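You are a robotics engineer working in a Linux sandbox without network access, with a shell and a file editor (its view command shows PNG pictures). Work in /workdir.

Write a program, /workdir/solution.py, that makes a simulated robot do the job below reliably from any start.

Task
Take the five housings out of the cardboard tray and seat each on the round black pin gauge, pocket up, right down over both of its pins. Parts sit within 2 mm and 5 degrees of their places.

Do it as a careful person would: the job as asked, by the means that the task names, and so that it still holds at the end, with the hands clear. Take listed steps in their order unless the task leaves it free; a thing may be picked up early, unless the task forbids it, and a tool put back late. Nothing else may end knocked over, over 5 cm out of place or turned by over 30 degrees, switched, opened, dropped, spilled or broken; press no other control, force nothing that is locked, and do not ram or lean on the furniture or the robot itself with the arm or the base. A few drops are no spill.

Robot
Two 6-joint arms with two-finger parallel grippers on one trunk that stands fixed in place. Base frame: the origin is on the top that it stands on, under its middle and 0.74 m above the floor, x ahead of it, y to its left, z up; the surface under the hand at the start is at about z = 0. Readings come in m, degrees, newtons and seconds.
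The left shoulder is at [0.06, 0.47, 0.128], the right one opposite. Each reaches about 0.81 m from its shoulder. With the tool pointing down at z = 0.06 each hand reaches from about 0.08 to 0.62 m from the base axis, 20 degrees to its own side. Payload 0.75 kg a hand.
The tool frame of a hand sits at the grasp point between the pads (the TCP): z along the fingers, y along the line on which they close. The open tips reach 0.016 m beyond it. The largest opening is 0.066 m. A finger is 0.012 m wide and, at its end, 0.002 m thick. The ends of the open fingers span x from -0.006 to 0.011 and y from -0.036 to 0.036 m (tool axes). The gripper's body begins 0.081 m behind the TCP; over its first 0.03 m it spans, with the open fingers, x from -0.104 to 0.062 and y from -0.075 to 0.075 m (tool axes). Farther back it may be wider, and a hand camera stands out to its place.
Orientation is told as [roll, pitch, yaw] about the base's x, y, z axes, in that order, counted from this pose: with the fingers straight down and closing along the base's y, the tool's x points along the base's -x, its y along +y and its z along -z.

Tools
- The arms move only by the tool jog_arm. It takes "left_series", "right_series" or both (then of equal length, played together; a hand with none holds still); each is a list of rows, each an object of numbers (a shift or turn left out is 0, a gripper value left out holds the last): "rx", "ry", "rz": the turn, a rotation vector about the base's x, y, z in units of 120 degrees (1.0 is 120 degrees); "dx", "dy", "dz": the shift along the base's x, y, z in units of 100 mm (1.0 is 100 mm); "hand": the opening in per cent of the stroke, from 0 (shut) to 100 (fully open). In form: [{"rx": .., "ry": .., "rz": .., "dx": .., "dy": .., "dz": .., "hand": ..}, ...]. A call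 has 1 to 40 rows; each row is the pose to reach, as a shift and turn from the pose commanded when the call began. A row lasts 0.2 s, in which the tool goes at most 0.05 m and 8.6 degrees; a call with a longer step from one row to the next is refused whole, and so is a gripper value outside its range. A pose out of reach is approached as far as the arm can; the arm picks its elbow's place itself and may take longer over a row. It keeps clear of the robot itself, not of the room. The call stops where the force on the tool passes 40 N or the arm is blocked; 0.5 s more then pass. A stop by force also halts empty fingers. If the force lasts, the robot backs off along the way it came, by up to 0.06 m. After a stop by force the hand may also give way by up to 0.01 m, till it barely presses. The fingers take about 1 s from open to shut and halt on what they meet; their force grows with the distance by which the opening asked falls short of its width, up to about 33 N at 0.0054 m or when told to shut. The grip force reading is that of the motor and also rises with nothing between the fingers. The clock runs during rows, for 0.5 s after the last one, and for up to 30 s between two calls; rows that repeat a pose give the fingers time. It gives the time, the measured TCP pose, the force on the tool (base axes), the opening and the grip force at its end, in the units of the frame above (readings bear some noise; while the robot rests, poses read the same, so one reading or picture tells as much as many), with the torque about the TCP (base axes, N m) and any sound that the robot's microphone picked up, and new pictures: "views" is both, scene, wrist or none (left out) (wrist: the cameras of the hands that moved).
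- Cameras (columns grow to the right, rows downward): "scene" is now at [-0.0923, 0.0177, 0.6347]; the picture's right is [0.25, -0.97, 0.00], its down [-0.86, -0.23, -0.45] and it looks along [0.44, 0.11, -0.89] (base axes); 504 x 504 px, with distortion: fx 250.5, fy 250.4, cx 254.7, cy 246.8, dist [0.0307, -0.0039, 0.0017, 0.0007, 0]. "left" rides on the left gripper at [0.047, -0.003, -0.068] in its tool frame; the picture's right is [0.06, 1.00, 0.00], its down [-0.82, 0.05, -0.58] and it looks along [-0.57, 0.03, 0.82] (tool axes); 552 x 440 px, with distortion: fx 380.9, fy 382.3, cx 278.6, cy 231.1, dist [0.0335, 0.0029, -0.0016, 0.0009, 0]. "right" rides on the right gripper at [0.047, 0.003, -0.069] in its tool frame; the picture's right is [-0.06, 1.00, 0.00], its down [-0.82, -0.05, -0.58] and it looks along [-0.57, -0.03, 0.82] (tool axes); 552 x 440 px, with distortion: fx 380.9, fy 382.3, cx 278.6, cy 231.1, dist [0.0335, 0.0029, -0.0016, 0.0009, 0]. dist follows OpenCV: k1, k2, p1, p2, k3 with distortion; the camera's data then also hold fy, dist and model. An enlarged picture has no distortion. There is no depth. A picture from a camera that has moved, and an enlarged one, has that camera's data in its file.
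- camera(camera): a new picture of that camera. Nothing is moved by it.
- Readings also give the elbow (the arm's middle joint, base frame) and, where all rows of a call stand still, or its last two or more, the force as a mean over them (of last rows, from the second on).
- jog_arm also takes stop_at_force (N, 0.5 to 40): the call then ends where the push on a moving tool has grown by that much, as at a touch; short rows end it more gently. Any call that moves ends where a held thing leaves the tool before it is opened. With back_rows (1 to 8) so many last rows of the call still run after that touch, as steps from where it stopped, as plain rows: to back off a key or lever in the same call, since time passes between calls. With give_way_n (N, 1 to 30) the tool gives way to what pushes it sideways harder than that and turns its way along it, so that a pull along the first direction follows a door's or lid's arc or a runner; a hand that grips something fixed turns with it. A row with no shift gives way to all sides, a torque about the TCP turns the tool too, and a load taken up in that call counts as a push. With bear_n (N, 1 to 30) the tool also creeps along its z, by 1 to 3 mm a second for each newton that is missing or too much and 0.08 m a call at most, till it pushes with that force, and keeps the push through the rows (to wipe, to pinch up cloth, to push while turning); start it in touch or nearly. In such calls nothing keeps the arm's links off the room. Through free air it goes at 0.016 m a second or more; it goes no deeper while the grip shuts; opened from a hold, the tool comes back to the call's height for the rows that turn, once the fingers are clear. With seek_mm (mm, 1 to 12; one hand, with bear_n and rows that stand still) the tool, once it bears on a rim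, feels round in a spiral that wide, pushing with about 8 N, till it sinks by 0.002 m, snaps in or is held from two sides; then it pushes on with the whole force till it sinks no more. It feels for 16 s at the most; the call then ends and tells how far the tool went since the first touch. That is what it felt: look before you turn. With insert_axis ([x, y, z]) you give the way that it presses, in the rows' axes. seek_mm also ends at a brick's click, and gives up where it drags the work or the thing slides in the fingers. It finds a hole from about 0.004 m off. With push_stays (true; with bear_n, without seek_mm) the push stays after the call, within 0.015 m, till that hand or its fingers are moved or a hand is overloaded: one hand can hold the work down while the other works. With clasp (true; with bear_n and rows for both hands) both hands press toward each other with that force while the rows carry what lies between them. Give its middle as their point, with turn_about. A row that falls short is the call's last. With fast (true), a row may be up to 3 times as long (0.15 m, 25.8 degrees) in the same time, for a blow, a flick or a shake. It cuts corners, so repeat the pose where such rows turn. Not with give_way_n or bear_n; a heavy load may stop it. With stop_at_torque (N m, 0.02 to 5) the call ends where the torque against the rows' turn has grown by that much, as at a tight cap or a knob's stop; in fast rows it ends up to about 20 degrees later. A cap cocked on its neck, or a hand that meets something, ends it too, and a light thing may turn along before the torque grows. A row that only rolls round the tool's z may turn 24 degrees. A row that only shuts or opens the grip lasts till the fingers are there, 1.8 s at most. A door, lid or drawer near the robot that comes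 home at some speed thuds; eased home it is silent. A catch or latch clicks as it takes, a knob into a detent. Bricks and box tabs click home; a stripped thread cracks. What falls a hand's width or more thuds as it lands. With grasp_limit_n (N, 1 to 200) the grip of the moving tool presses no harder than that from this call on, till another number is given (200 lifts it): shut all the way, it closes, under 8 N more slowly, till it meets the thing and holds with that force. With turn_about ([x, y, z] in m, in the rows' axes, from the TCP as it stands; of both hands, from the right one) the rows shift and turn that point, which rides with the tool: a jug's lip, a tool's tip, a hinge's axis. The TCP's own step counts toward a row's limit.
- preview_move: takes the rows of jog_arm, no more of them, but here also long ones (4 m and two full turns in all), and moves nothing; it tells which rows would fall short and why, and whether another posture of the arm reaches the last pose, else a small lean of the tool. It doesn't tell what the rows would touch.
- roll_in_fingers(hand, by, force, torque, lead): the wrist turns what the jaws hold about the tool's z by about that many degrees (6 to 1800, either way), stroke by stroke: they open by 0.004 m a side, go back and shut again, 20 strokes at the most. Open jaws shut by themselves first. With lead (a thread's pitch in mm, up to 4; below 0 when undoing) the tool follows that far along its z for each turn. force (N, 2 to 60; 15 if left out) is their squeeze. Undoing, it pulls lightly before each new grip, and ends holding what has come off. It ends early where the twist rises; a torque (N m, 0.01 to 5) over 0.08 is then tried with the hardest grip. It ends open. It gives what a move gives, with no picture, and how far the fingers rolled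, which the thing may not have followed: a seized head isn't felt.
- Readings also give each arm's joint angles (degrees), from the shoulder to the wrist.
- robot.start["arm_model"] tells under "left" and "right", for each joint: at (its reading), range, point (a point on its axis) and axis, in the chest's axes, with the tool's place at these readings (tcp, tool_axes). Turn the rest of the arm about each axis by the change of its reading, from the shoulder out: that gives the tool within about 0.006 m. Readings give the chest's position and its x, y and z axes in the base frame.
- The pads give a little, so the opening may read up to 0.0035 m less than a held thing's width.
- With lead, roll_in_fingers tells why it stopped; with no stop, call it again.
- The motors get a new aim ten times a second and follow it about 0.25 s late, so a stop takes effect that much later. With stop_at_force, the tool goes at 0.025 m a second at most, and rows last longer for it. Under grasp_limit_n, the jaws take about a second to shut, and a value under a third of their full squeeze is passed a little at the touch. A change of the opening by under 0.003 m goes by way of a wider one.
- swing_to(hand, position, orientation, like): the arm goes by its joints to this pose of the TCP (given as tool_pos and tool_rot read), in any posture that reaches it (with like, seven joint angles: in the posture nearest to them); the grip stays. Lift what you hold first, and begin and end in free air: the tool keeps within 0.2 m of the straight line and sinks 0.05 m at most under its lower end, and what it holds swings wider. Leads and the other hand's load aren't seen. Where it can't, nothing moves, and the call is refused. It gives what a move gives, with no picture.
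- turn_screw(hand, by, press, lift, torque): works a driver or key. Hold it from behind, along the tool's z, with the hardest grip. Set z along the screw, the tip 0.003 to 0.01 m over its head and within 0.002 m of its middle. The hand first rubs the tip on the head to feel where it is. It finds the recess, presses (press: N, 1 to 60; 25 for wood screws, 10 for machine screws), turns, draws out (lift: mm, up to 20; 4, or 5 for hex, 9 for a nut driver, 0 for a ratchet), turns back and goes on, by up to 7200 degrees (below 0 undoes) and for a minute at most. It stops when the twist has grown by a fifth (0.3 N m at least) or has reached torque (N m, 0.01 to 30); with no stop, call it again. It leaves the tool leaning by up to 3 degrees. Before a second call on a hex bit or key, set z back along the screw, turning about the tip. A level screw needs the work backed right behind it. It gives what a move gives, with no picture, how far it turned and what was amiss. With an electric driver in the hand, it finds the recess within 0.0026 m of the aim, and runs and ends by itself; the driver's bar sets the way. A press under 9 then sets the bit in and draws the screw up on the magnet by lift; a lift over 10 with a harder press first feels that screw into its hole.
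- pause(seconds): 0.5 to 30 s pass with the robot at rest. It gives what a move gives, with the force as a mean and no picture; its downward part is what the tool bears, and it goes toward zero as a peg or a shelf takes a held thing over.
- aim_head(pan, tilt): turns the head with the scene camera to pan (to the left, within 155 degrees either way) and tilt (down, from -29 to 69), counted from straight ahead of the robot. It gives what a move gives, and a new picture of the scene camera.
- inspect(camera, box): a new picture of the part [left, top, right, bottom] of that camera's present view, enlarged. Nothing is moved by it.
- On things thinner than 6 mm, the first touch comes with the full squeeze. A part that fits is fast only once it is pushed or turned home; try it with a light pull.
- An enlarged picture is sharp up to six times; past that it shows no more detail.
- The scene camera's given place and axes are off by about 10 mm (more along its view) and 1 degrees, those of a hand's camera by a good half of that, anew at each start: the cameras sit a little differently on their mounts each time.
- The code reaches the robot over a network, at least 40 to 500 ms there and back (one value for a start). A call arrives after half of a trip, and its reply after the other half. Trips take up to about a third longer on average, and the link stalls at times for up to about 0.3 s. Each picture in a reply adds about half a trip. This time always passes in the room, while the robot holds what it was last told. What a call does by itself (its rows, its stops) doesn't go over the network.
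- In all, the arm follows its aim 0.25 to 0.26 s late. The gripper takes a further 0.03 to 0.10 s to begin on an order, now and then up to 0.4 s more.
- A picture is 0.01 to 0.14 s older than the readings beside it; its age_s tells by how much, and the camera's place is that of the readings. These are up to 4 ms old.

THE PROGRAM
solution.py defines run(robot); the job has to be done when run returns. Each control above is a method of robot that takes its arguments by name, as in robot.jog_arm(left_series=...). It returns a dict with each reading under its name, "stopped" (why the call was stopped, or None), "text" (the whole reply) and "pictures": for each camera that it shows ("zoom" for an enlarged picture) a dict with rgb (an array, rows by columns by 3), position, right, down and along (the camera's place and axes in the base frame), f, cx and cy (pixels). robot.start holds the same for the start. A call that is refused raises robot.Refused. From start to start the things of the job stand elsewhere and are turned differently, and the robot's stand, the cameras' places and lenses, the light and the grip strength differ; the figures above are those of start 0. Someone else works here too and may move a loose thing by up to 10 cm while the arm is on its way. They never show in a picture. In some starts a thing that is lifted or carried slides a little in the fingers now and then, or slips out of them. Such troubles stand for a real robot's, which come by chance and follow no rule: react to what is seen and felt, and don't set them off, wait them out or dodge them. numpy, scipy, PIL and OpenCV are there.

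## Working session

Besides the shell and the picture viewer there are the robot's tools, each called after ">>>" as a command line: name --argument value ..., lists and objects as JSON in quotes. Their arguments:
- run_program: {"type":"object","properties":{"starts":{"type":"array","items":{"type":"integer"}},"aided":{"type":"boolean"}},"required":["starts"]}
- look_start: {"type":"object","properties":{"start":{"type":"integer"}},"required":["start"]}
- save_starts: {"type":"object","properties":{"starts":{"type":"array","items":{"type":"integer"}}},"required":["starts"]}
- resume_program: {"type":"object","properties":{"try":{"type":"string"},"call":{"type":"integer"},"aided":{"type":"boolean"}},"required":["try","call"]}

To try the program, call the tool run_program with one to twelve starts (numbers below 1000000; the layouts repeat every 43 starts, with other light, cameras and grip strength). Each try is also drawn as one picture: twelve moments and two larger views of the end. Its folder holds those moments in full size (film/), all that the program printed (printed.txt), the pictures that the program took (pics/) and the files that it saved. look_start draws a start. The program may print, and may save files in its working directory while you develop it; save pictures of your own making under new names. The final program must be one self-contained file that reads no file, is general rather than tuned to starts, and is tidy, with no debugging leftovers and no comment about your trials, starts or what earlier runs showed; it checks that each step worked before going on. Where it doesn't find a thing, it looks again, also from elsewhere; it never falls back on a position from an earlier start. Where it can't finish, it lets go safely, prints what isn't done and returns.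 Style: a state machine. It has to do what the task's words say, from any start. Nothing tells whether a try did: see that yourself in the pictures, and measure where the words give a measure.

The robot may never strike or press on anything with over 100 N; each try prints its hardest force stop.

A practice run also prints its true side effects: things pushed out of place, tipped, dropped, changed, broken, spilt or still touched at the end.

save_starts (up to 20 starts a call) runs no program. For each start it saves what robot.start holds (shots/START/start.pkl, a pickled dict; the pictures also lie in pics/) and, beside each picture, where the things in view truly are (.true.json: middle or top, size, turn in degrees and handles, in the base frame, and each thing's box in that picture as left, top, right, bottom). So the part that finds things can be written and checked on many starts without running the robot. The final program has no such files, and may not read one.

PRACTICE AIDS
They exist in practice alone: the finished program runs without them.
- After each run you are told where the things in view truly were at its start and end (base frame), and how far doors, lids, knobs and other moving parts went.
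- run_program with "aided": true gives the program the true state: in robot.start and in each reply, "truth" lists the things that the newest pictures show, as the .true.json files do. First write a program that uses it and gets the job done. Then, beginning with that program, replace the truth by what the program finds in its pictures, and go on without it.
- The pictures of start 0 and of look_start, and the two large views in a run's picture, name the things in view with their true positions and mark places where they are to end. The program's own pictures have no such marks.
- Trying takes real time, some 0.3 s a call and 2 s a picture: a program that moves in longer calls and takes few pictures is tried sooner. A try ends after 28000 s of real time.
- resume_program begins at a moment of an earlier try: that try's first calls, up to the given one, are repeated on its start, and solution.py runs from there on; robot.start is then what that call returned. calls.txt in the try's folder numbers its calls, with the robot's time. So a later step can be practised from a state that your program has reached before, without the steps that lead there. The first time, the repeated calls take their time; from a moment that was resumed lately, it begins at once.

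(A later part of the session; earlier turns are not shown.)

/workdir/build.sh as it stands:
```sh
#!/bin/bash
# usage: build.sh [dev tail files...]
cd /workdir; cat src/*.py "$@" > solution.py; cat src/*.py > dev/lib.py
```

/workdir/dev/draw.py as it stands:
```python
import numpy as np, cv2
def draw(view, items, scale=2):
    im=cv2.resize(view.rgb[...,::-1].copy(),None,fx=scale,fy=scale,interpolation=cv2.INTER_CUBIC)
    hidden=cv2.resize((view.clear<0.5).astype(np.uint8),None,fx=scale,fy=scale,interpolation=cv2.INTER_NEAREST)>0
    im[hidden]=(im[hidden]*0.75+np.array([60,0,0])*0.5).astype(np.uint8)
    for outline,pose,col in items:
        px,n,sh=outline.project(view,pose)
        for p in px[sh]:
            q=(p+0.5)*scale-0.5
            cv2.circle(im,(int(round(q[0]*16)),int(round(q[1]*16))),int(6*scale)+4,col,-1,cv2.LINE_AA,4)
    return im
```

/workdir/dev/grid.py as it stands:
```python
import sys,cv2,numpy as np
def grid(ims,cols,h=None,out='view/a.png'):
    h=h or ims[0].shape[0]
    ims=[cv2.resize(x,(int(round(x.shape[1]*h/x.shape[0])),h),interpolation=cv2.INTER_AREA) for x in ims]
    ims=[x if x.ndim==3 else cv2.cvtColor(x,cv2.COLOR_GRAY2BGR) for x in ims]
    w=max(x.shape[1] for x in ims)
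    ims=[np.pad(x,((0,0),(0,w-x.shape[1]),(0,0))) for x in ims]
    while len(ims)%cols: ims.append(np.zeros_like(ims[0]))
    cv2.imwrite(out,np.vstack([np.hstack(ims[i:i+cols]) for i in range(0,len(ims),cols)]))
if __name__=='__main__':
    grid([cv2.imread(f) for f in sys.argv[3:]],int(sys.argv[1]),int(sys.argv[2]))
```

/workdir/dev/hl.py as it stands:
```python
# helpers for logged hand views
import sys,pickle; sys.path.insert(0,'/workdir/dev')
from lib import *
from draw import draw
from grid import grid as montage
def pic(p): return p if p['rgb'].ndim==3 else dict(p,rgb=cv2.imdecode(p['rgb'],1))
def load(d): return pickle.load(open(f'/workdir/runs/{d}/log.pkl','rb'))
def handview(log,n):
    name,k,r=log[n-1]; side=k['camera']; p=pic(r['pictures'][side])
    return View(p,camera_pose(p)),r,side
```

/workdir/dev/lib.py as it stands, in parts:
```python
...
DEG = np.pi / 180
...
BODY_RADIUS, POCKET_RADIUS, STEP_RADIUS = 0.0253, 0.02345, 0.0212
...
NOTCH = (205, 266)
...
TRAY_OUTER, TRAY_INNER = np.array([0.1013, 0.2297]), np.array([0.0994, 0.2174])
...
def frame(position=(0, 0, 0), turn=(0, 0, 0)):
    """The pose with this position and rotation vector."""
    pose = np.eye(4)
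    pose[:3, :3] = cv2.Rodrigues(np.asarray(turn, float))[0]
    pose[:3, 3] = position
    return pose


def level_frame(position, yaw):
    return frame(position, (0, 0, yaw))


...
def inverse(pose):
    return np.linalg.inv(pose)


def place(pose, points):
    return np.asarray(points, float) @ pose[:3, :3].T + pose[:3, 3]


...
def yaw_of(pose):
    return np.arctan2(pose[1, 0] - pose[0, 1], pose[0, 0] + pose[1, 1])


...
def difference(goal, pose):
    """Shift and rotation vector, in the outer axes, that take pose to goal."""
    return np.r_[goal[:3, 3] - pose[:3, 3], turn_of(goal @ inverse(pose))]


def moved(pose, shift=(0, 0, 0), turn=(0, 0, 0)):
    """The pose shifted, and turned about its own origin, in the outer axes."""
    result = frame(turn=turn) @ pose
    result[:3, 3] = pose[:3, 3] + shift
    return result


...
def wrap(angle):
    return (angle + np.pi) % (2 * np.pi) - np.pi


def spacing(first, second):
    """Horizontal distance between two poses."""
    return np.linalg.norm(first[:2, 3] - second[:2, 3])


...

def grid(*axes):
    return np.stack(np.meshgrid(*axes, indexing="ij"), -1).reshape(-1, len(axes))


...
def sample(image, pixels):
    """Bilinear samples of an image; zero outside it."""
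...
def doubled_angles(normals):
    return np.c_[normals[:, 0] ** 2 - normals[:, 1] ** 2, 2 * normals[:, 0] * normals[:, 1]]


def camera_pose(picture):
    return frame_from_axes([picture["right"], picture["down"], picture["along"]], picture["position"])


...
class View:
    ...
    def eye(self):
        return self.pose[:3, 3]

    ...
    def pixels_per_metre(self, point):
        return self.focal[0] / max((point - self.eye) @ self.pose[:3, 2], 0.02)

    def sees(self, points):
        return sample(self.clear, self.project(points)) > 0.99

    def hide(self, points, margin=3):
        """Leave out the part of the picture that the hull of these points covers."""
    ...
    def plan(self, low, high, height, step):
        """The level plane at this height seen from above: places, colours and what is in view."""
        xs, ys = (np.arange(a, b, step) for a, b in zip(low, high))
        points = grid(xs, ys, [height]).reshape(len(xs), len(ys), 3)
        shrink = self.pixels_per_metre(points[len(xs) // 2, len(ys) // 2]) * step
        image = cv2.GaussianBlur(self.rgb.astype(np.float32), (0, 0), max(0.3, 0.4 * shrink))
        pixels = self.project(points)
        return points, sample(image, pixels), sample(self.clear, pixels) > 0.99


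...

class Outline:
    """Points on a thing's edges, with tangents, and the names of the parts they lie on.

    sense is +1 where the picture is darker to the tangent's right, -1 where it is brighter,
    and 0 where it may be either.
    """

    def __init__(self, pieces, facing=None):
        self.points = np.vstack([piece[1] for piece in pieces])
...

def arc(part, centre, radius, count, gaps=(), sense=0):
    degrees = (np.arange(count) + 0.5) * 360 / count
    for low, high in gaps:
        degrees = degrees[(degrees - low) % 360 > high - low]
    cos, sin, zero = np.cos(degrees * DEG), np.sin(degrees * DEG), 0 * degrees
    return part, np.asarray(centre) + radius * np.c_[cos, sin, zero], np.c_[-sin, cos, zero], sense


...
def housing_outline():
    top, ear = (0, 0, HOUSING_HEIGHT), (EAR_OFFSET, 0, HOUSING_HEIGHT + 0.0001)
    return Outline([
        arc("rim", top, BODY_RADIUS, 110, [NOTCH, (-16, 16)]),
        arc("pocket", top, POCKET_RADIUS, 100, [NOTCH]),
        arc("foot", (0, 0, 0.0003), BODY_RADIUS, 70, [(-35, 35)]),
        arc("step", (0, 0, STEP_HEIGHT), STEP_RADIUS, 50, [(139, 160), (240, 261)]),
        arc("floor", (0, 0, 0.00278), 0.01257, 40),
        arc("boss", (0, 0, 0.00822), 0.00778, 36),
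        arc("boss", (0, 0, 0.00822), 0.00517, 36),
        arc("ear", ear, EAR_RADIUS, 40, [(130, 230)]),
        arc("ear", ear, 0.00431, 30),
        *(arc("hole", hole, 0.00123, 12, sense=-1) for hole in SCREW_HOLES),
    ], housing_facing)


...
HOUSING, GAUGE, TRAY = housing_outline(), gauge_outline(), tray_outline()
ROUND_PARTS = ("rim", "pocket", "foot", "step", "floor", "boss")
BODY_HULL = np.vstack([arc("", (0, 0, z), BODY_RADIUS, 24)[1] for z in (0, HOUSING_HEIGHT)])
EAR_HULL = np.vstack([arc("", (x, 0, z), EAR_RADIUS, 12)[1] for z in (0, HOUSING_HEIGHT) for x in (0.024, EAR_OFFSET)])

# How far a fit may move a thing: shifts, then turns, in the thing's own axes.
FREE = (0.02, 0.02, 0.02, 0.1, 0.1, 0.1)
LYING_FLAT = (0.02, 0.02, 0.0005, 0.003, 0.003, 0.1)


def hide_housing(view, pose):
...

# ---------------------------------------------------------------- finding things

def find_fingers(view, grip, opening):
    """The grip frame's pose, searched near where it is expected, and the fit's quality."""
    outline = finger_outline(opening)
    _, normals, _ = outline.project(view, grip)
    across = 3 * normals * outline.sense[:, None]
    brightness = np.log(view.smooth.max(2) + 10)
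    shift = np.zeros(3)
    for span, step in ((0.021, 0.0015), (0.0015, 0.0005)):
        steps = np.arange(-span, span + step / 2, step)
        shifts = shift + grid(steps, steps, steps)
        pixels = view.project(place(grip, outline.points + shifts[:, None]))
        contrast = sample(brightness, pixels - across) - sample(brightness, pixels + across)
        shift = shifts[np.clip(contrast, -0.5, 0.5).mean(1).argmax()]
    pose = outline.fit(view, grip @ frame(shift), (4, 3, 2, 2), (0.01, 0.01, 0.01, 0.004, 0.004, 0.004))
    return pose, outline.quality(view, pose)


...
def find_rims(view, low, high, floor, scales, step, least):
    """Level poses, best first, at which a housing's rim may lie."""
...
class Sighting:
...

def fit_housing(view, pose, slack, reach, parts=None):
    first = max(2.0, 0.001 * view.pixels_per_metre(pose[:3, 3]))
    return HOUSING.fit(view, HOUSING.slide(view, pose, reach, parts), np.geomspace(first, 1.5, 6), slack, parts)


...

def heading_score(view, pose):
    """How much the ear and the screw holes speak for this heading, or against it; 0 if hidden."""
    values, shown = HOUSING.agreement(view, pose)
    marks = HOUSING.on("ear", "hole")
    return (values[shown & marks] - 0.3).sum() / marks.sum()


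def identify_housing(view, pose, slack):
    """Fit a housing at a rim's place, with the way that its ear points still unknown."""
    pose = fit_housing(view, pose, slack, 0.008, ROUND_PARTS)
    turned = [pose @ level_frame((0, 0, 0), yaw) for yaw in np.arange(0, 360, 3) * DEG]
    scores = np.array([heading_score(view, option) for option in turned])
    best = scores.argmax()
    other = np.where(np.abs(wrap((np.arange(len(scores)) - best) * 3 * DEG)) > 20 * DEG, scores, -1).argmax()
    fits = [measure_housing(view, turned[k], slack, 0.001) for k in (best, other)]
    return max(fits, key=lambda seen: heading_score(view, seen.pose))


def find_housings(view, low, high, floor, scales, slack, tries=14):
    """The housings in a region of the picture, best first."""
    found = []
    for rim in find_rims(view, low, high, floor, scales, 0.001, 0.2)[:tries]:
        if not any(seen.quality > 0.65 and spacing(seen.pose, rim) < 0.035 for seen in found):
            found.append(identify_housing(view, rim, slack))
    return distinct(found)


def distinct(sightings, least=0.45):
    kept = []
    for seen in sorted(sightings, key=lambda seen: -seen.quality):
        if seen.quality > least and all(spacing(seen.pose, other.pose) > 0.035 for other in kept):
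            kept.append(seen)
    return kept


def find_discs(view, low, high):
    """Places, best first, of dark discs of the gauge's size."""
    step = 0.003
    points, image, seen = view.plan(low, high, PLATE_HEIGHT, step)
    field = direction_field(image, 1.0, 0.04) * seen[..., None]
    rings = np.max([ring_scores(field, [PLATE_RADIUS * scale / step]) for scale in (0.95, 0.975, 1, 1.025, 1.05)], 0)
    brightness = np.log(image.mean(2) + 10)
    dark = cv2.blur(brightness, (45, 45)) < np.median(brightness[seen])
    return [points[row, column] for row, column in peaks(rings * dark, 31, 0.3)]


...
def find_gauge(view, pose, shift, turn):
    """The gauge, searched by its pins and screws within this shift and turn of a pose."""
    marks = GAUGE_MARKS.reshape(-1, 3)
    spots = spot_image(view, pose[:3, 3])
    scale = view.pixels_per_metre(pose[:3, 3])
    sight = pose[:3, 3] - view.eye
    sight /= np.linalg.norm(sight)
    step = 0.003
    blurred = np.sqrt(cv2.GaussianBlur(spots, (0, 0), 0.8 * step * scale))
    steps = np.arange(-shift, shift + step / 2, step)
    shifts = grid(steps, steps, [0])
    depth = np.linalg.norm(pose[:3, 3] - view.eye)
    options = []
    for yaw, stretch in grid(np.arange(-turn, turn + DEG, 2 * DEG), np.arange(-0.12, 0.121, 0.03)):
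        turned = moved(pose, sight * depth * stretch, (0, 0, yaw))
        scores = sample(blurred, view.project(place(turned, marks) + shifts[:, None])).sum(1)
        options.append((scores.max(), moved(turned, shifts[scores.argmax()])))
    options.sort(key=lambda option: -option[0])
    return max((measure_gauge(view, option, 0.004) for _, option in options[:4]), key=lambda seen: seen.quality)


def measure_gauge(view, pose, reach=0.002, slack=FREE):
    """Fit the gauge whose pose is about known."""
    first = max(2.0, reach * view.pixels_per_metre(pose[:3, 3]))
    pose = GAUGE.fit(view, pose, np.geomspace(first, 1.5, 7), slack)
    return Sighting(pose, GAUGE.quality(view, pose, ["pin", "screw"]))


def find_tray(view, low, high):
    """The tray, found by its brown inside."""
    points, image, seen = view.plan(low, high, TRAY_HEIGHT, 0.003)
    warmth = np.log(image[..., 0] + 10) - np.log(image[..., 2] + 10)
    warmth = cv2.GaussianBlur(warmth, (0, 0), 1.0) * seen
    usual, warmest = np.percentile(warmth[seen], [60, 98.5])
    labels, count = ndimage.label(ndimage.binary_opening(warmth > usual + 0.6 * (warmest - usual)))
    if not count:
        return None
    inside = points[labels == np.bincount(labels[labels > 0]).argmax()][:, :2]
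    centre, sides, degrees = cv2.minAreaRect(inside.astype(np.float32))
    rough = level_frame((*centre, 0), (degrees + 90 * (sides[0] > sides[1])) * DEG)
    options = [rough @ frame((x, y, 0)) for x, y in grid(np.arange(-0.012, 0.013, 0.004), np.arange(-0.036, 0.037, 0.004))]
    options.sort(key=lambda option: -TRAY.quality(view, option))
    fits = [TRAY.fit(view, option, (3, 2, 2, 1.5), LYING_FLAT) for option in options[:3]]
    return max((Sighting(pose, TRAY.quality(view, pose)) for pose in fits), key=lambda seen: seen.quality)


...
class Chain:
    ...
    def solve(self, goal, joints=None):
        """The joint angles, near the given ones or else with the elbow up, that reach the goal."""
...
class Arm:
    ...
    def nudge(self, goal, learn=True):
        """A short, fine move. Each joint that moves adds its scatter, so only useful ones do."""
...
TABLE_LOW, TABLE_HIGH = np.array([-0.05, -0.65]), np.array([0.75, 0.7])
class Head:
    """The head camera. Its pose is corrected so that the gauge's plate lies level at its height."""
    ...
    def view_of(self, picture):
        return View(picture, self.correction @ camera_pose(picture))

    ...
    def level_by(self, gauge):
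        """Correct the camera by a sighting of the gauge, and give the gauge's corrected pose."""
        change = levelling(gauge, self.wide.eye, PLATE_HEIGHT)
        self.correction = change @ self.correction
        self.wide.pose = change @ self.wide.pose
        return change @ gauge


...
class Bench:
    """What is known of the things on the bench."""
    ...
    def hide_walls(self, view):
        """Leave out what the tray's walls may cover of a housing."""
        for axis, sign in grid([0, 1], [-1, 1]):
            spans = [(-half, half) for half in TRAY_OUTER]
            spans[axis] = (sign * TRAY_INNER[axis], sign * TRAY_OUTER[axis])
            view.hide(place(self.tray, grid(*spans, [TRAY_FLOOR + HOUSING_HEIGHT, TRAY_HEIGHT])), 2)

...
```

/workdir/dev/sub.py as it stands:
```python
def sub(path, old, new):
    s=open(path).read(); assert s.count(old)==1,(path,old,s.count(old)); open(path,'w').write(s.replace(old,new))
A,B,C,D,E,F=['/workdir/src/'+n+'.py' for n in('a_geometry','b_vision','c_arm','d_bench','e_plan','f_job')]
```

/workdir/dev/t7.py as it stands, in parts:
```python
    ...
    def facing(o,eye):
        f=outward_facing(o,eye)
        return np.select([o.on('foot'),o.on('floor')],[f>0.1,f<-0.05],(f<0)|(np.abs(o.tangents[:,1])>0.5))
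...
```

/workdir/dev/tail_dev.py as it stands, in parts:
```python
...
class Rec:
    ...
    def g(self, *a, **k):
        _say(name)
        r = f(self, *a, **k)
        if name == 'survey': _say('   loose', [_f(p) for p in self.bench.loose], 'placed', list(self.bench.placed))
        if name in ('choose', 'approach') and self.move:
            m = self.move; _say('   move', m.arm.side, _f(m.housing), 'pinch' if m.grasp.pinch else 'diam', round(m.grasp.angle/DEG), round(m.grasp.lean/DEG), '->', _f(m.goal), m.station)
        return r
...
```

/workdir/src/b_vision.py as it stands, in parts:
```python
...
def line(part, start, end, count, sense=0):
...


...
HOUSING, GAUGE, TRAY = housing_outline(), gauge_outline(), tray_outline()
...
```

```bash
cd /workdir && cp -r src src_old1 && python3 - <<'EOF'
import sys; sys.path.insert(0,'dev')
from sub import *
s=open(B).read()
a=s.index('class Outline:'); b=s.index('def arc(')
s=s[:a]+'''def leeway(shift, height, tilt, turn):
    """How far a thing may be from an expected pose, in its own axes; the angles are in degrees."""
    return np.array([shift, shift, height, tilt * DEG, tilt * DEG, turn * DEG])


class Outline:
    """Points on a thing's edges, with tangents, and the names of the parts they lie on.

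    sense is +1 where the picture is darker to the tangent's right, -1 where it is brighter,
    and 0 where it may be either.
    """

    def __init__(self, pieces, facing=None):
        self.pieces, self.facing = pieces, facing
        self.points = np.vstack([piece[1] for piece in pieces])
        self.tangents = np.vstack([piece[2] for piece in pieces])
        self.parts = np.concatenate([[piece[0]] * len(piece[1]) for piece in pieces])
        self.sense = np.concatenate([[piece[3]] * len(piece[1]) for piece in pieces])

    def only(self, *parts):
        return Outline([piece for piece in self.pieces if piece[0] in parts], self.facing)

    def on(self, *parts):
        return np.isin(self.parts, parts)

    def faces(self, view, pose):
        """Which points the thing itself does not hide."""
        return self.facing(self, place(inverse(pose), view.eye)) if self.facing else np.ones(len(self.points), bool)

    def project(self, view, pose):
        """Pixels, unit normals and visibility of the points."""
        pixels = view.project(place(pose, self.points))
        along = view.project(place(pose, self.points + 1e-4 * self.tangents)) - pixels
        along /= np.linalg.norm(along, axis=1, keepdims=True) + 1e-12
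        return pixels, np.c_[-along[:, 1], along[:, 0]], view.shows(pixels) & self.faces(view, pose)

    def agreement(self, view, pose):
        """How well the picture's edges run along each point that shows, from -1 to 1."""
        pixels, normals, shown = self.project(view, pose)
        return (sample(view.field, pixels) * doubled_angles(normals)).sum(1)[shown]

    def quality(self, view, pose, least_share=0.3):
        """Mean agreement, lessened where less than this share of the points shows."""
        values = self.agreement(view, pose)
        return values.sum() / max(len(values), least_share * len(self.points))

    def slopes(self, view, pose, pixels, normals):
        """How the points move along their normals as the thing shifts and turns."""
        nudged = np.array([place(pose @ frame(nudge[:3], nudge[3:]), self.points) for nudge in np.eye(6) * 1e-5])
        return ((view.project(nudged) - pixels) * normals).sum(2).T * 1e5

    def edges_across(self, view, pixels, normals, reach):
        """The edges on each point's normal, in half pixels: their offsets and their strengths."""
        steps = np.arange(-reach - 1, reach + 1.1, 0.5)
        profile = sample(view.smooth, pixels[:, None] + normals[:, None] * steps[:, None])
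        slope = (profile[:, :-2] - profile[:, 2:]) / (profile.mean((1, 2), keepdims=True) + 20)
        strength = np.linalg.norm(slope, axis=2)
        before, top, after = strength[:, :-2], strength[:, 1:-1], strength[:, 2:]
        peak = (top > before) & (top >= after) & (slope[:, 1:-1].sum(2) * self.sense[:, None] >= 0)
        return steps[2:-2] + 0.25 * np.clip((before - after) / np.minimum(before - 2 * top + after, -1e-9), -1, 1), top * peak

    def slide(self, view, pose, reach):
        """The pose, shifted in its own plane by up to reach, at which the edges agree best."""
        pixels, normals, _ = self.project(view, pose)
        chosen = self.faces(view, pose)
        steps = span(reach, max(reach / 20, 1.2 / view.pixels_per_metre(pose[:3, 3])))
        shifts = grid(steps, steps, [0])
        moves = view.project(place(pose, shifts)) - view.project(pose[:3, 3])
        field = sample(view.field * view.clear[..., None], pixels[chosen] + moves[:, None])
        return pose @ frame(shifts[(field * doubled_angles(normals[chosen])).sum((1, 2)).argmax()])

    def explore(self, view, pose, slack):
        """The best of many fits begun around a pose, as a single one may catch on a parallel edge."""
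        pixels, normals, shown = self.project(view, pose)
        if not shown.any():
            return pose
        spread = 0.001 * view.pixels_per_metre(pose[:3, 3])
        reach = int(5 * spread) + 4
        offsets, strength = self.edges_across(view, pixels, normals, reach)
        places = pixels[:, None] + normals[:, None] * offsets[..., None]
        along = (sample(view.field, places) * doubled_angles(normals)[:, None]).sum(2)
        edges = (distinctness(strength) * np.maximum(along, 0) * view.shows(places))[shown]
        slopes = self.slopes(view, pose, pixels, normals)[shown]
        normal, stiffness = slopes.T @ slopes, np.diag(slack ** -2.0)
        scatter = np.linalg.cholesky(np.linalg.inv(stiffness + normal / (len(edges) * spread ** 2)))
        changes = np.vstack([np.zeros(6), np.random.default_rng(0).standard_normal((200, 6)) @ scatter.T])
        solver = np.linalg.inv(normal + 10 * stiffness)

        def read(table):
            columns = np.round(2 * (changes @ slopes.T + reach)).astype(int)
            return table[np.arange(len(table)), np.clip(columns, 0, 4 * reach)]

        for width in (0.35 * spread + 0.8, 0.9):
            hills = ndimage.gaussian_filter1d(edges, 2 * width, axis=1) * 5 * width
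            pull = np.gradient(hills, 0.5, axis=1) * width ** 2
            for _ in range(10):
                changes += (2 * read(pull) @ slopes - 10 * changes @ stiffness) @ solver
        best = changes[(read(hills).mean(1) - 0.01 * ((changes / slack) ** 2).sum(1)).argmax()]
        return pose @ frame(best[:3], best[3:])

    def fit(self, view, pose, reaches, slack):
        """Refine a pose by the edges within each of these reaches, in pixels, in turn."""
        start, change, stiffness = pose, np.zeros(6), slack ** -2.0
        for reach in reaches:
            pixels, normals, shown = self.project(view, pose)
            offsets, strength = self.edges_across(view, pixels, normals, np.ceil(reach))
            best = np.arange(len(pixels)), (np.sqrt(strength) * np.exp(-(offsets / reach) ** 2)).argmax(1)
            gaps, weight = offsets[best], shown * distinctness(strength[best]) / max(1.0, reach / 2) ** 2
            slopes, step = self.slopes(view, pose, pixels, normals), np.zeros(6)
            for scale in reach * np.array([0.6, 0.4, 0.25, 0.2, 0.2]):
                trust = weight / (1 + ((gaps - slopes @ step) / scale) ** 2)
                normal = slopes.T @ (slopes * trust[:, None]) + np.diag(stiffness)
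                step = np.linalg.solve(normal, slopes.T @ (gaps * trust) - stiffness * change)
            change = change + step
            pose = start @ frame(change[:3], change[3:])
        return pose


'''+s[b:]
open(B,'w').write(s)
sub(B,'''def camera_pose(''','''def distinctness(strength):
    return np.clip((strength - 0.02) / 0.06, 0, 1)


def camera_pose(''')
sub(B,'''    def sees(self, points):
        return sample(self.clear, self.project(points)) > 0.99
''','''    def shows(self, pixels):
        return sample(self.clear, pixels) > 0.99
''')
sub(B,'''        return points, sample(image, pixels), sample(self.clear, pixels) > 0.99''','''        return points, sample(image, pixels), self.shows(pixels)''')
sub(A,'''def grid(*axes):''','''def span(reach, step):
    """Values a step apart about zero, within reach of it."""
    count = int(reach / step + 1e-6)
    return np.arange(-count, count + 1) * step


def grid(*axes):''')
sub(B,'''arc("pocket", top, POCKET_RADIUS, 100, [NOTCH]),''','''arc("pocket", top, POCKET_RADIUS, 100, [NOTCH], sense=-1),''')
sub(B,'''ROUND_PARTS = ("rim", "pocket", "foot", "step", "floor", "boss")
''','''RINGS, HEADING_MARKS = HOUSING.only("rim", "pocket", "foot", "step", "floor", "boss"), HOUSING.only("ear", "hole")
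PINS = GAUGE.only("pin", "screw")
''')
sub(B,'''# How far a fit may move a thing: shifts, then turns, in the thing's own axes.
FREE = (0.02, 0.02, 0.02, 0.1, 0.1, 0.1)
LYING_FLAT = (0.02, 0.02, 0.0005, 0.003, 0.003, 0.1)

''','''''')
sub(B,'''    for span, step in ((0.021, 0.0015), (0.0015, 0.0005)):
        steps = np.arange(-span, span + step / 2, step)
''','''    for steps in (span(0.021, 0.0015), span(0.0015, 0.0005)):
''')
sub(B,'''(4, 3, 2, 2), (0.01, 0.01, 0.01, 0.004, 0.004, 0.004))''','''(4, 3, 2, 2), leeway(0.01, 0.01, 0.23, 0.23))''')
s=open(B).read()
a=s.index('def fit_housing('); b=s.index('def find_discs(')
s=s[:a]+'''def heading_score(view, pose):
    """How much the ear and the screw holes speak for this heading, or against it; 0 if hidden."""
    return (HEADING_MARKS.agreement(view, pose) - 0.3).sum() / len(HEADING_MARKS.points)


def measure_housing(view, pose, slack):
    """Fit a housing that is within this leeway of a pose."""
    pose = RINGS.explore(view, RINGS.slide(view, pose, slack[0]), slack)
    if RINGS.quality(view, pose) > 0.3:
        turned = [pose @ level_frame((0, 0, 0), yaw) for yaw in sorted(span(slack[5], 2 * DEG), key=abs)]
        pose = HOUSING.fit(view, max(turned, key=lambda option: heading_score(view, option)), (2.5, 2, 1.5, 1.5), slack)
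    return Sighting(pose, HOUSING.quality(view, pose, 0.45) + min(heading_score(view, pose), 0))


def find_housings(view, low, high, floor, scales, slack, tries=14):
    """The housings in a region of the picture, best first."""
    found = []
    for rim in find_rims(view, low, high, floor, scales, 0.001, 0.2)[:tries]:
        if not any(seen.quality > 0.7 and spacing(seen.pose, rim) < 0.035 for seen in found):
            found.append(measure_housing(view, rim, slack))
    return distinct(found)


def distinct(sightings):
    """The good sightings, best first, one for each place."""
    kept = []
    for seen in sorted(sightings, key=lambda seen: -seen.quality):
        if seen.quality > GOOD_FIT and all(spacing(seen.pose, other.pose) > 0.035 for other in kept):
            kept.append(seen)
    return kept


'''+s[b:]
open(B,'w').write(s)
sub(B,'''# ---------------------------------------------------------------- finding things
''','''# ---------------------------------------------------------------- finding things

GOOD_FIT = 0.5

''')
sub(B,'''    steps = np.arange(-shift, shift + step / 2, step)
    shifts = grid(steps, steps, [0])
    depth''','''    shifts = grid(span(shift, step), span(shift, step), [0])
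    depth''')
sub(B,'''grid(np.arange(-turn, turn + DEG, 2 * DEG), np.arange(-0.12, 0.121, 0.03))''','''grid(span(turn, 2 * DEG), span(0.12, 0.03))''')
sub(B,'''def measure_gauge(view, pose, reach=0.002, slack=FREE):''','''def measure_gauge(view, pose, reach=0.002):''')
sub(B,'''7), slack)
    return Sighting(pose, GAUGE.quality(view, pose, ["pin", "screw"]))''','''7), leeway(0.02, 0.02, 6, 6))
    return Sighting(pose, PINS.quality(view, pose))''')
sub(B,'''grid(np.arange(-0.012, 0.013, 0.004), np.arange(-0.036, 0.037, 0.004))''','''grid(span(0.012, 0.004), span(0.036, 0.004))''')
sub(B,'''(3, 2, 2, 1.5), LYING_FLAT)''','''(3, 2, 2, 1.5), leeway(0.02, 0.0005, 0.17, 6))''')
EOF
./build.sh dev/tail_dev.py
cat > dev/v5.py <<'EOF'
from hl import *
import time
from multiprocessing import Pool
R=pickle.load(open('dev/ref14.pkl','rb'))
def work(item):
    n,v,ref,grip,w=item
    rng=np.random.default_rng(n); E=[]; t=time.process_time()
    for i in range(10):
        s=moved(ref,rng.uniform(-1,1,3)*[.003,.003,.005],rng.uniform(-1,1,3)*6*DEG)
        f=measure_housing(v,s,leeway(0.008,0.005,5,10))
        d=difference(f.pose,ref); E.append((np.linalg.norm(d[:3])*1e3,np.linalg.norm(d[3:])/DEG,f.quality))
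    return n,np.array(E),(time.process_time()-t)/10
if __name__=='__main__':
    cv2.setNumThreads(1)
    with Pool(2) as P: res=P.map(work,R,1)
    print('t',round(np.mean([t for _,_,t in res]),3),'bad',{n:int((E[:,1]>2.5).sum()) for n,E,_ in res if (E[:,1]>2.5).any()},'median',np.median(np.vstack([E for _,E,_ in res]),0).round(2))
    print({n:round(np.median(E[:,2]),2).item() for n,E,_ in res})
EOF
cat > dev/s2.py <<'EOF'
# offline: survey tiles of logged runs against the truth
import sys,pickle,json,time,glob; sys.path.insert(0,'dev')
from lib import *
import lib
def pic(p): return p if p['rgb'].ndim==3 else dict(p,rgb=cv2.imdecode(p['rgb'],1))
SL=[leeway(0.008,0.0005,0.2,180),leeway(0.006,0.003,1,180),leeway(0.006,0.006,2,180)]
lib.GOOD_FIT=0.25
for d in sys.argv[1:]:
    start,log=pickle.load(open(f'{d}/log.pkl','rb'))
    W=[r for n,k,r in log if n=='camera' and 'scene' in r['pictures']]
    Z=[pic(r['pictures']['zoom']) for n,k,r in log if n=='inspect']
    h=Head(None); h.wide=h.view_of(pic(W[0]['pictures']['scene']))
    disc=find_discs(h.wide,TABLE_LOW,TABLE_HIGH)[0]
    s=find_gauge(h.view_of(Z[0]),level_frame(disc,0),0.012,36*DEG); g=h.level_by(s.pose)
    b=Bench([]); b.gauge=g; tr=find_tray(h.view_of(pic(W[1]['pictures']['scene'])),TABLE_LOW,TABLE_HIGH); b.tray=tr.pose
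    T=[x for x in W[1]['truth'] if 'hous' in x['name']]; tt=[x for x in W[1]['truth'] if 'tray' in x['name']][0]
    e=b.tray[:2,3]-tt['centre'][:2]
    print(d[5:],f'g{s.quality:.2f} t{tr.quality:.2f}',(e*1e3).round())
    for sl in SL:
        out=[]; t=time.process_time()
        for p,y in zip(Z[1:3],(-0.11,0.11)):
            v=h.view_of(p); b.hide_walls(v); c=place(b.tray,(0,y,0))[:2]
            if np.linalg.norm(v.project(np.r_[c,0])-v.size/2)>100: c=place(b.tray,(0,-y,0))[:2]
            out+=find_housings(v,c-0.15,c+0.15,0.003,[1],sl)
        txt=''
        for s in distinct(out)[:7]:
            sight=s.pose[:3,3]-h.wide.eye; dz=s.pose[2,3]-0.003; pose=moved(s.pose,-sight*dz/sight[2])
            c=place(pose,(0.0078,0,0))[:2]-e; x=min(T,key=lambda x:np.linalg.norm(c-x['centre'][:2])); dd=np.linalg.norm(c-x['centre'][:2])
            txt+=f" {s.quality:.2f}" + (f"({dd*1e3:.0f}mm {wrap(yaw_of(s.pose)-x['yaw']*DEG)/DEG:.0f} z{dz*1e3:.0f})" if dd<0.02 else 'X')
        print(f'   {time.process_time()-t:.1f}s',txt)
EOF
export OMP_NUM_THREADS=1 OPENBLAS_NUM_THREADS=1; python3 dev/v5.py; python3 dev/s2.py runs/011_*
```

```text
t 0.099 bad {18: 2, 23: 2, 34: 2, 36: 1, 38: 10, 190: 1, 205: 1} median [0.02 0.06 0.88]
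{18: 0.84, 23: 0.82, 27: 0.85, 30: 0.8, 34: 0.82, 36: 0.79, 38: 0.78, 55: 0.9, 60: 0.9, 64: 0.9, 67: 0.89, 71: 0.88, 73: 0.82, 75: 0.91, 89: 0.87, 92: 0.9, 100: 0.89, 105: 0.9, 109: 0.88, 113: 0.87, 117: 0.87, 119: 0.88, 121: 0.84, 138: 0.88, 143: 0.9, 151: 0.87, 157: 0.81, 178: 0.9, 185: 0.86, 190: 0.89, 197: 0.87, 203: 0.87, 205: 0.81, 222: 0.87, 227: 0.89, 235: 0.89, 261: 0.89, 268: 0.9, 273: 0.91, 277: 0.9, 281: 0.88}
011_start0 g0.91 t0.95 [-4.  2.]
   2.8s  0.88(6mm -0 z-0) 0.87(4mm 0 z-0) 0.87(4mm -0 z-0) 0.86(5mm 0 z-0) 0.85(7mm 0 z-0) 0.42X
   2.8s  0.88(5mm -0 z-2) 0.87(4mm 0 z-2) 0.87(4mm 0 z-3) 0.86(5mm 0 z-3) 0.85(7mm 0 z-2) 0.43X
   2.9s  0.88(5mm -0 z-2) 0.87(4mm 0 z-2) 0.87(4mm 0 z-4) 0.86(5mm 0 z-4) 0.84(7mm 0 z-3) 0.47X
011_start1 g0.96 t0.97 [-4.  5.]
   2.4s  0.88(4mm 0 z-0) 0.87(3mm 1 z-0) 0.84(4mm 0 z-0) 0.80(3mm 1 z-0) 0.75(4mm 1 z-0)
   2.1s  0.88(3mm 0 z-3) 0.87(3mm 1 z-3) 0.84(4mm 0 z-3) 0.80(3mm 1 z-2) 0.74(4mm 0 z-2)
   2.1s  0.88(3mm 0 z-4) 0.87(3mm 1 z-5) 0.83(4mm 0 z-3) 0.80(3mm 1 z-3) 0.74(4mm 0 z-2)
011_start31 g0.87 t0.95 [1. 5.]
   2.5s  0.90(2mm -0 z-0) 0.89(4mm 0 z-0) 0.88(3mm 0 z-0) 0.87(2mm -0 z-0) 0.34X 0.28X
   2.9s  0.90(2mm 0 z-3) 0.89(4mm 1 z-2) 0.88(3mm 0 z-2) 0.88(2mm -0 z-4) 0.36X 0.28X 0.28X
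   3.0s  0.90(2mm 0 z-5) 0.89(4mm 1 z-2) 0.88(3mm 1 z-3) 0.87(2mm -0 z-5) 0.37X 0.27X
011_start34 g0.90 t0.95 [-9.  0.]
   3.0s  0.88(5mm -0 z-0) 0.87(4mm 0 z-0) 0.87(4mm 0 z-0) 0.86(3mm 0 z-0) 0.63(17mm 87 z-0)
   2.8s  0.88(4mm -0 z-2) 0.87(4mm 0 z-3) 0.86(3mm 0 z-2) 0.86(4mm 0 z-3) 0.65(17mm 87 z-2)
   2.9s  0.88(4mm -0 z-3) 0.86(4mm 0 z-4) 0.86(2mm 0 z-2) 0.86(4mm 0 z-4) 0.65(17mm 87 z-3)
011_start40 g0.89 t0.95 [-7.  3.]
   2.6s  0.93(6mm 1 z-0) 0.91(5mm 0 z-0) 0.90(2mm 0 z-0) 0.88(2mm 1 z-0) 0.84(4mm -0 z-0)
   2.4s  0.93(6mm 1 z-2) 0.91(5mm 0 z-3) 0.90(1mm 0 z-4) 0.88(2mm 1 z-3) 0.85(4mm -0 z-3) 0.27X
   2.3s  0.93(6mm 1 z-2) 0.91(5mm 0 z-4) 0.90(1mm 0 z-6) 0.88(2mm 1 z-5) 0.85(4mm -0 z-4) 0.29X
011_start9 g0.95 t0.95 [ 1. -0.]
   4.4s  0.88(2mm -0 z-0) 0.87(3mm -0 z-0) 0.86(3mm -1 z-0) 0.86(2mm -0 z-0) 0.84(3mm -1 z-0) 0.41X 0.39X
   4.4s  0.88(2mm -0 z-2) 0.87(3mm -0 z-1) 0.86(2mm -0 z-2) 0.86(3mm -1 z-2) 0.84(3mm -0 z-0) 0.40X 0.40X
   4.3s  0.88(2mm -0 z-2) 0.87(3mm -0 z-2) 0.86(2mm -0 z-2) 0.86(3mm -1 z-2) 0.84(3mm -0 z-0) 0.40X 0.40X
```

```bash
cd /workdir && cat > dev/v6.py <<'EOF'
from hl import *
R={r[0]:r for r in pickle.load(open('dev/ref14.pkl','rb'))}
start,log=load('014_start0')
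W=[r for n,k,r in log if n=='camera' and 'scene' in r['pictures']]
Z=[pic(r['pictures']['zoom']) for n,k,r in log if n=='inspect']
h=Head(None); h.wide=h.view_of(pic(W[0]['pictures']['scene']))
disc=find_discs(h.wide,TABLE_LOW,TABLE_HIGH)[0]
s=find_gauge(h.view_of(Z[0]),level_frame(disc,0),0.012,36*DEG); g=h.level_by(s.pose)
wide=h.view_of(pic(W[1]['pictures']['scene']))
tr=find_tray(wide,TABLE_LOW,TABLE_HIGH).pose
print(tr[:3,3],yaw_of(tr)/DEG,[x for x in W[1]['truth'] if 'tray' in x['name'] or 'gauge' in x['name']],g[:3,3])
H={18:(208.9,132.4,-59.6),100:(329.1,167.0,-20),185:(284.0,298.2,54.7),268:(371.4,344.5,-130.1)}
def box(half,z): 
    c=half*[(1,-1),(1,1),(-1,1),(-1,-1)]
    return Outline([line('x',(*a,z),(*b,z),80) for a,b in zip(c,np.roll(c,-1,0))])
ims=[]
for n,(x,y,yaw) in H.items():
    _,v,ref,grip,w=R[n]; hp=level_frame((x/1e3,y/1e3,0.003),yaw*DEG); T=ref@inverse(hp)
    ims.append(draw(v,[(TRAY,T@tr,(0,0,255)),(box(TRAY_INNER,0.003),T@tr,(255,0,0)),(GAUGE,T@g,(0,255,0))],2))
for z in Z[1:3]: ims.append(draw(h.view_of(z),[(TRAY,tr,(0,0,255)),(box(TRAY_INNER,0.003),tr,(255,0,0))],2))
montage(ims,3,560)
EOF
python3 dev/v6.py
```

```text
[ 3.20669167e-01  2.85551815e-01 -3.27531487e-05] 164.98675627281628 [{'name': 'tagged cardboard tray', 'centre': [0.325, 0.284, 0.026], 'size': [0.206, 0.459, 0.052], 'yaw': -15.0, 'tilt': 0, 'foot_top_z': [0.0, 0.052]}] [ 0.32792134 -0.13464892  0.0175    ]
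```

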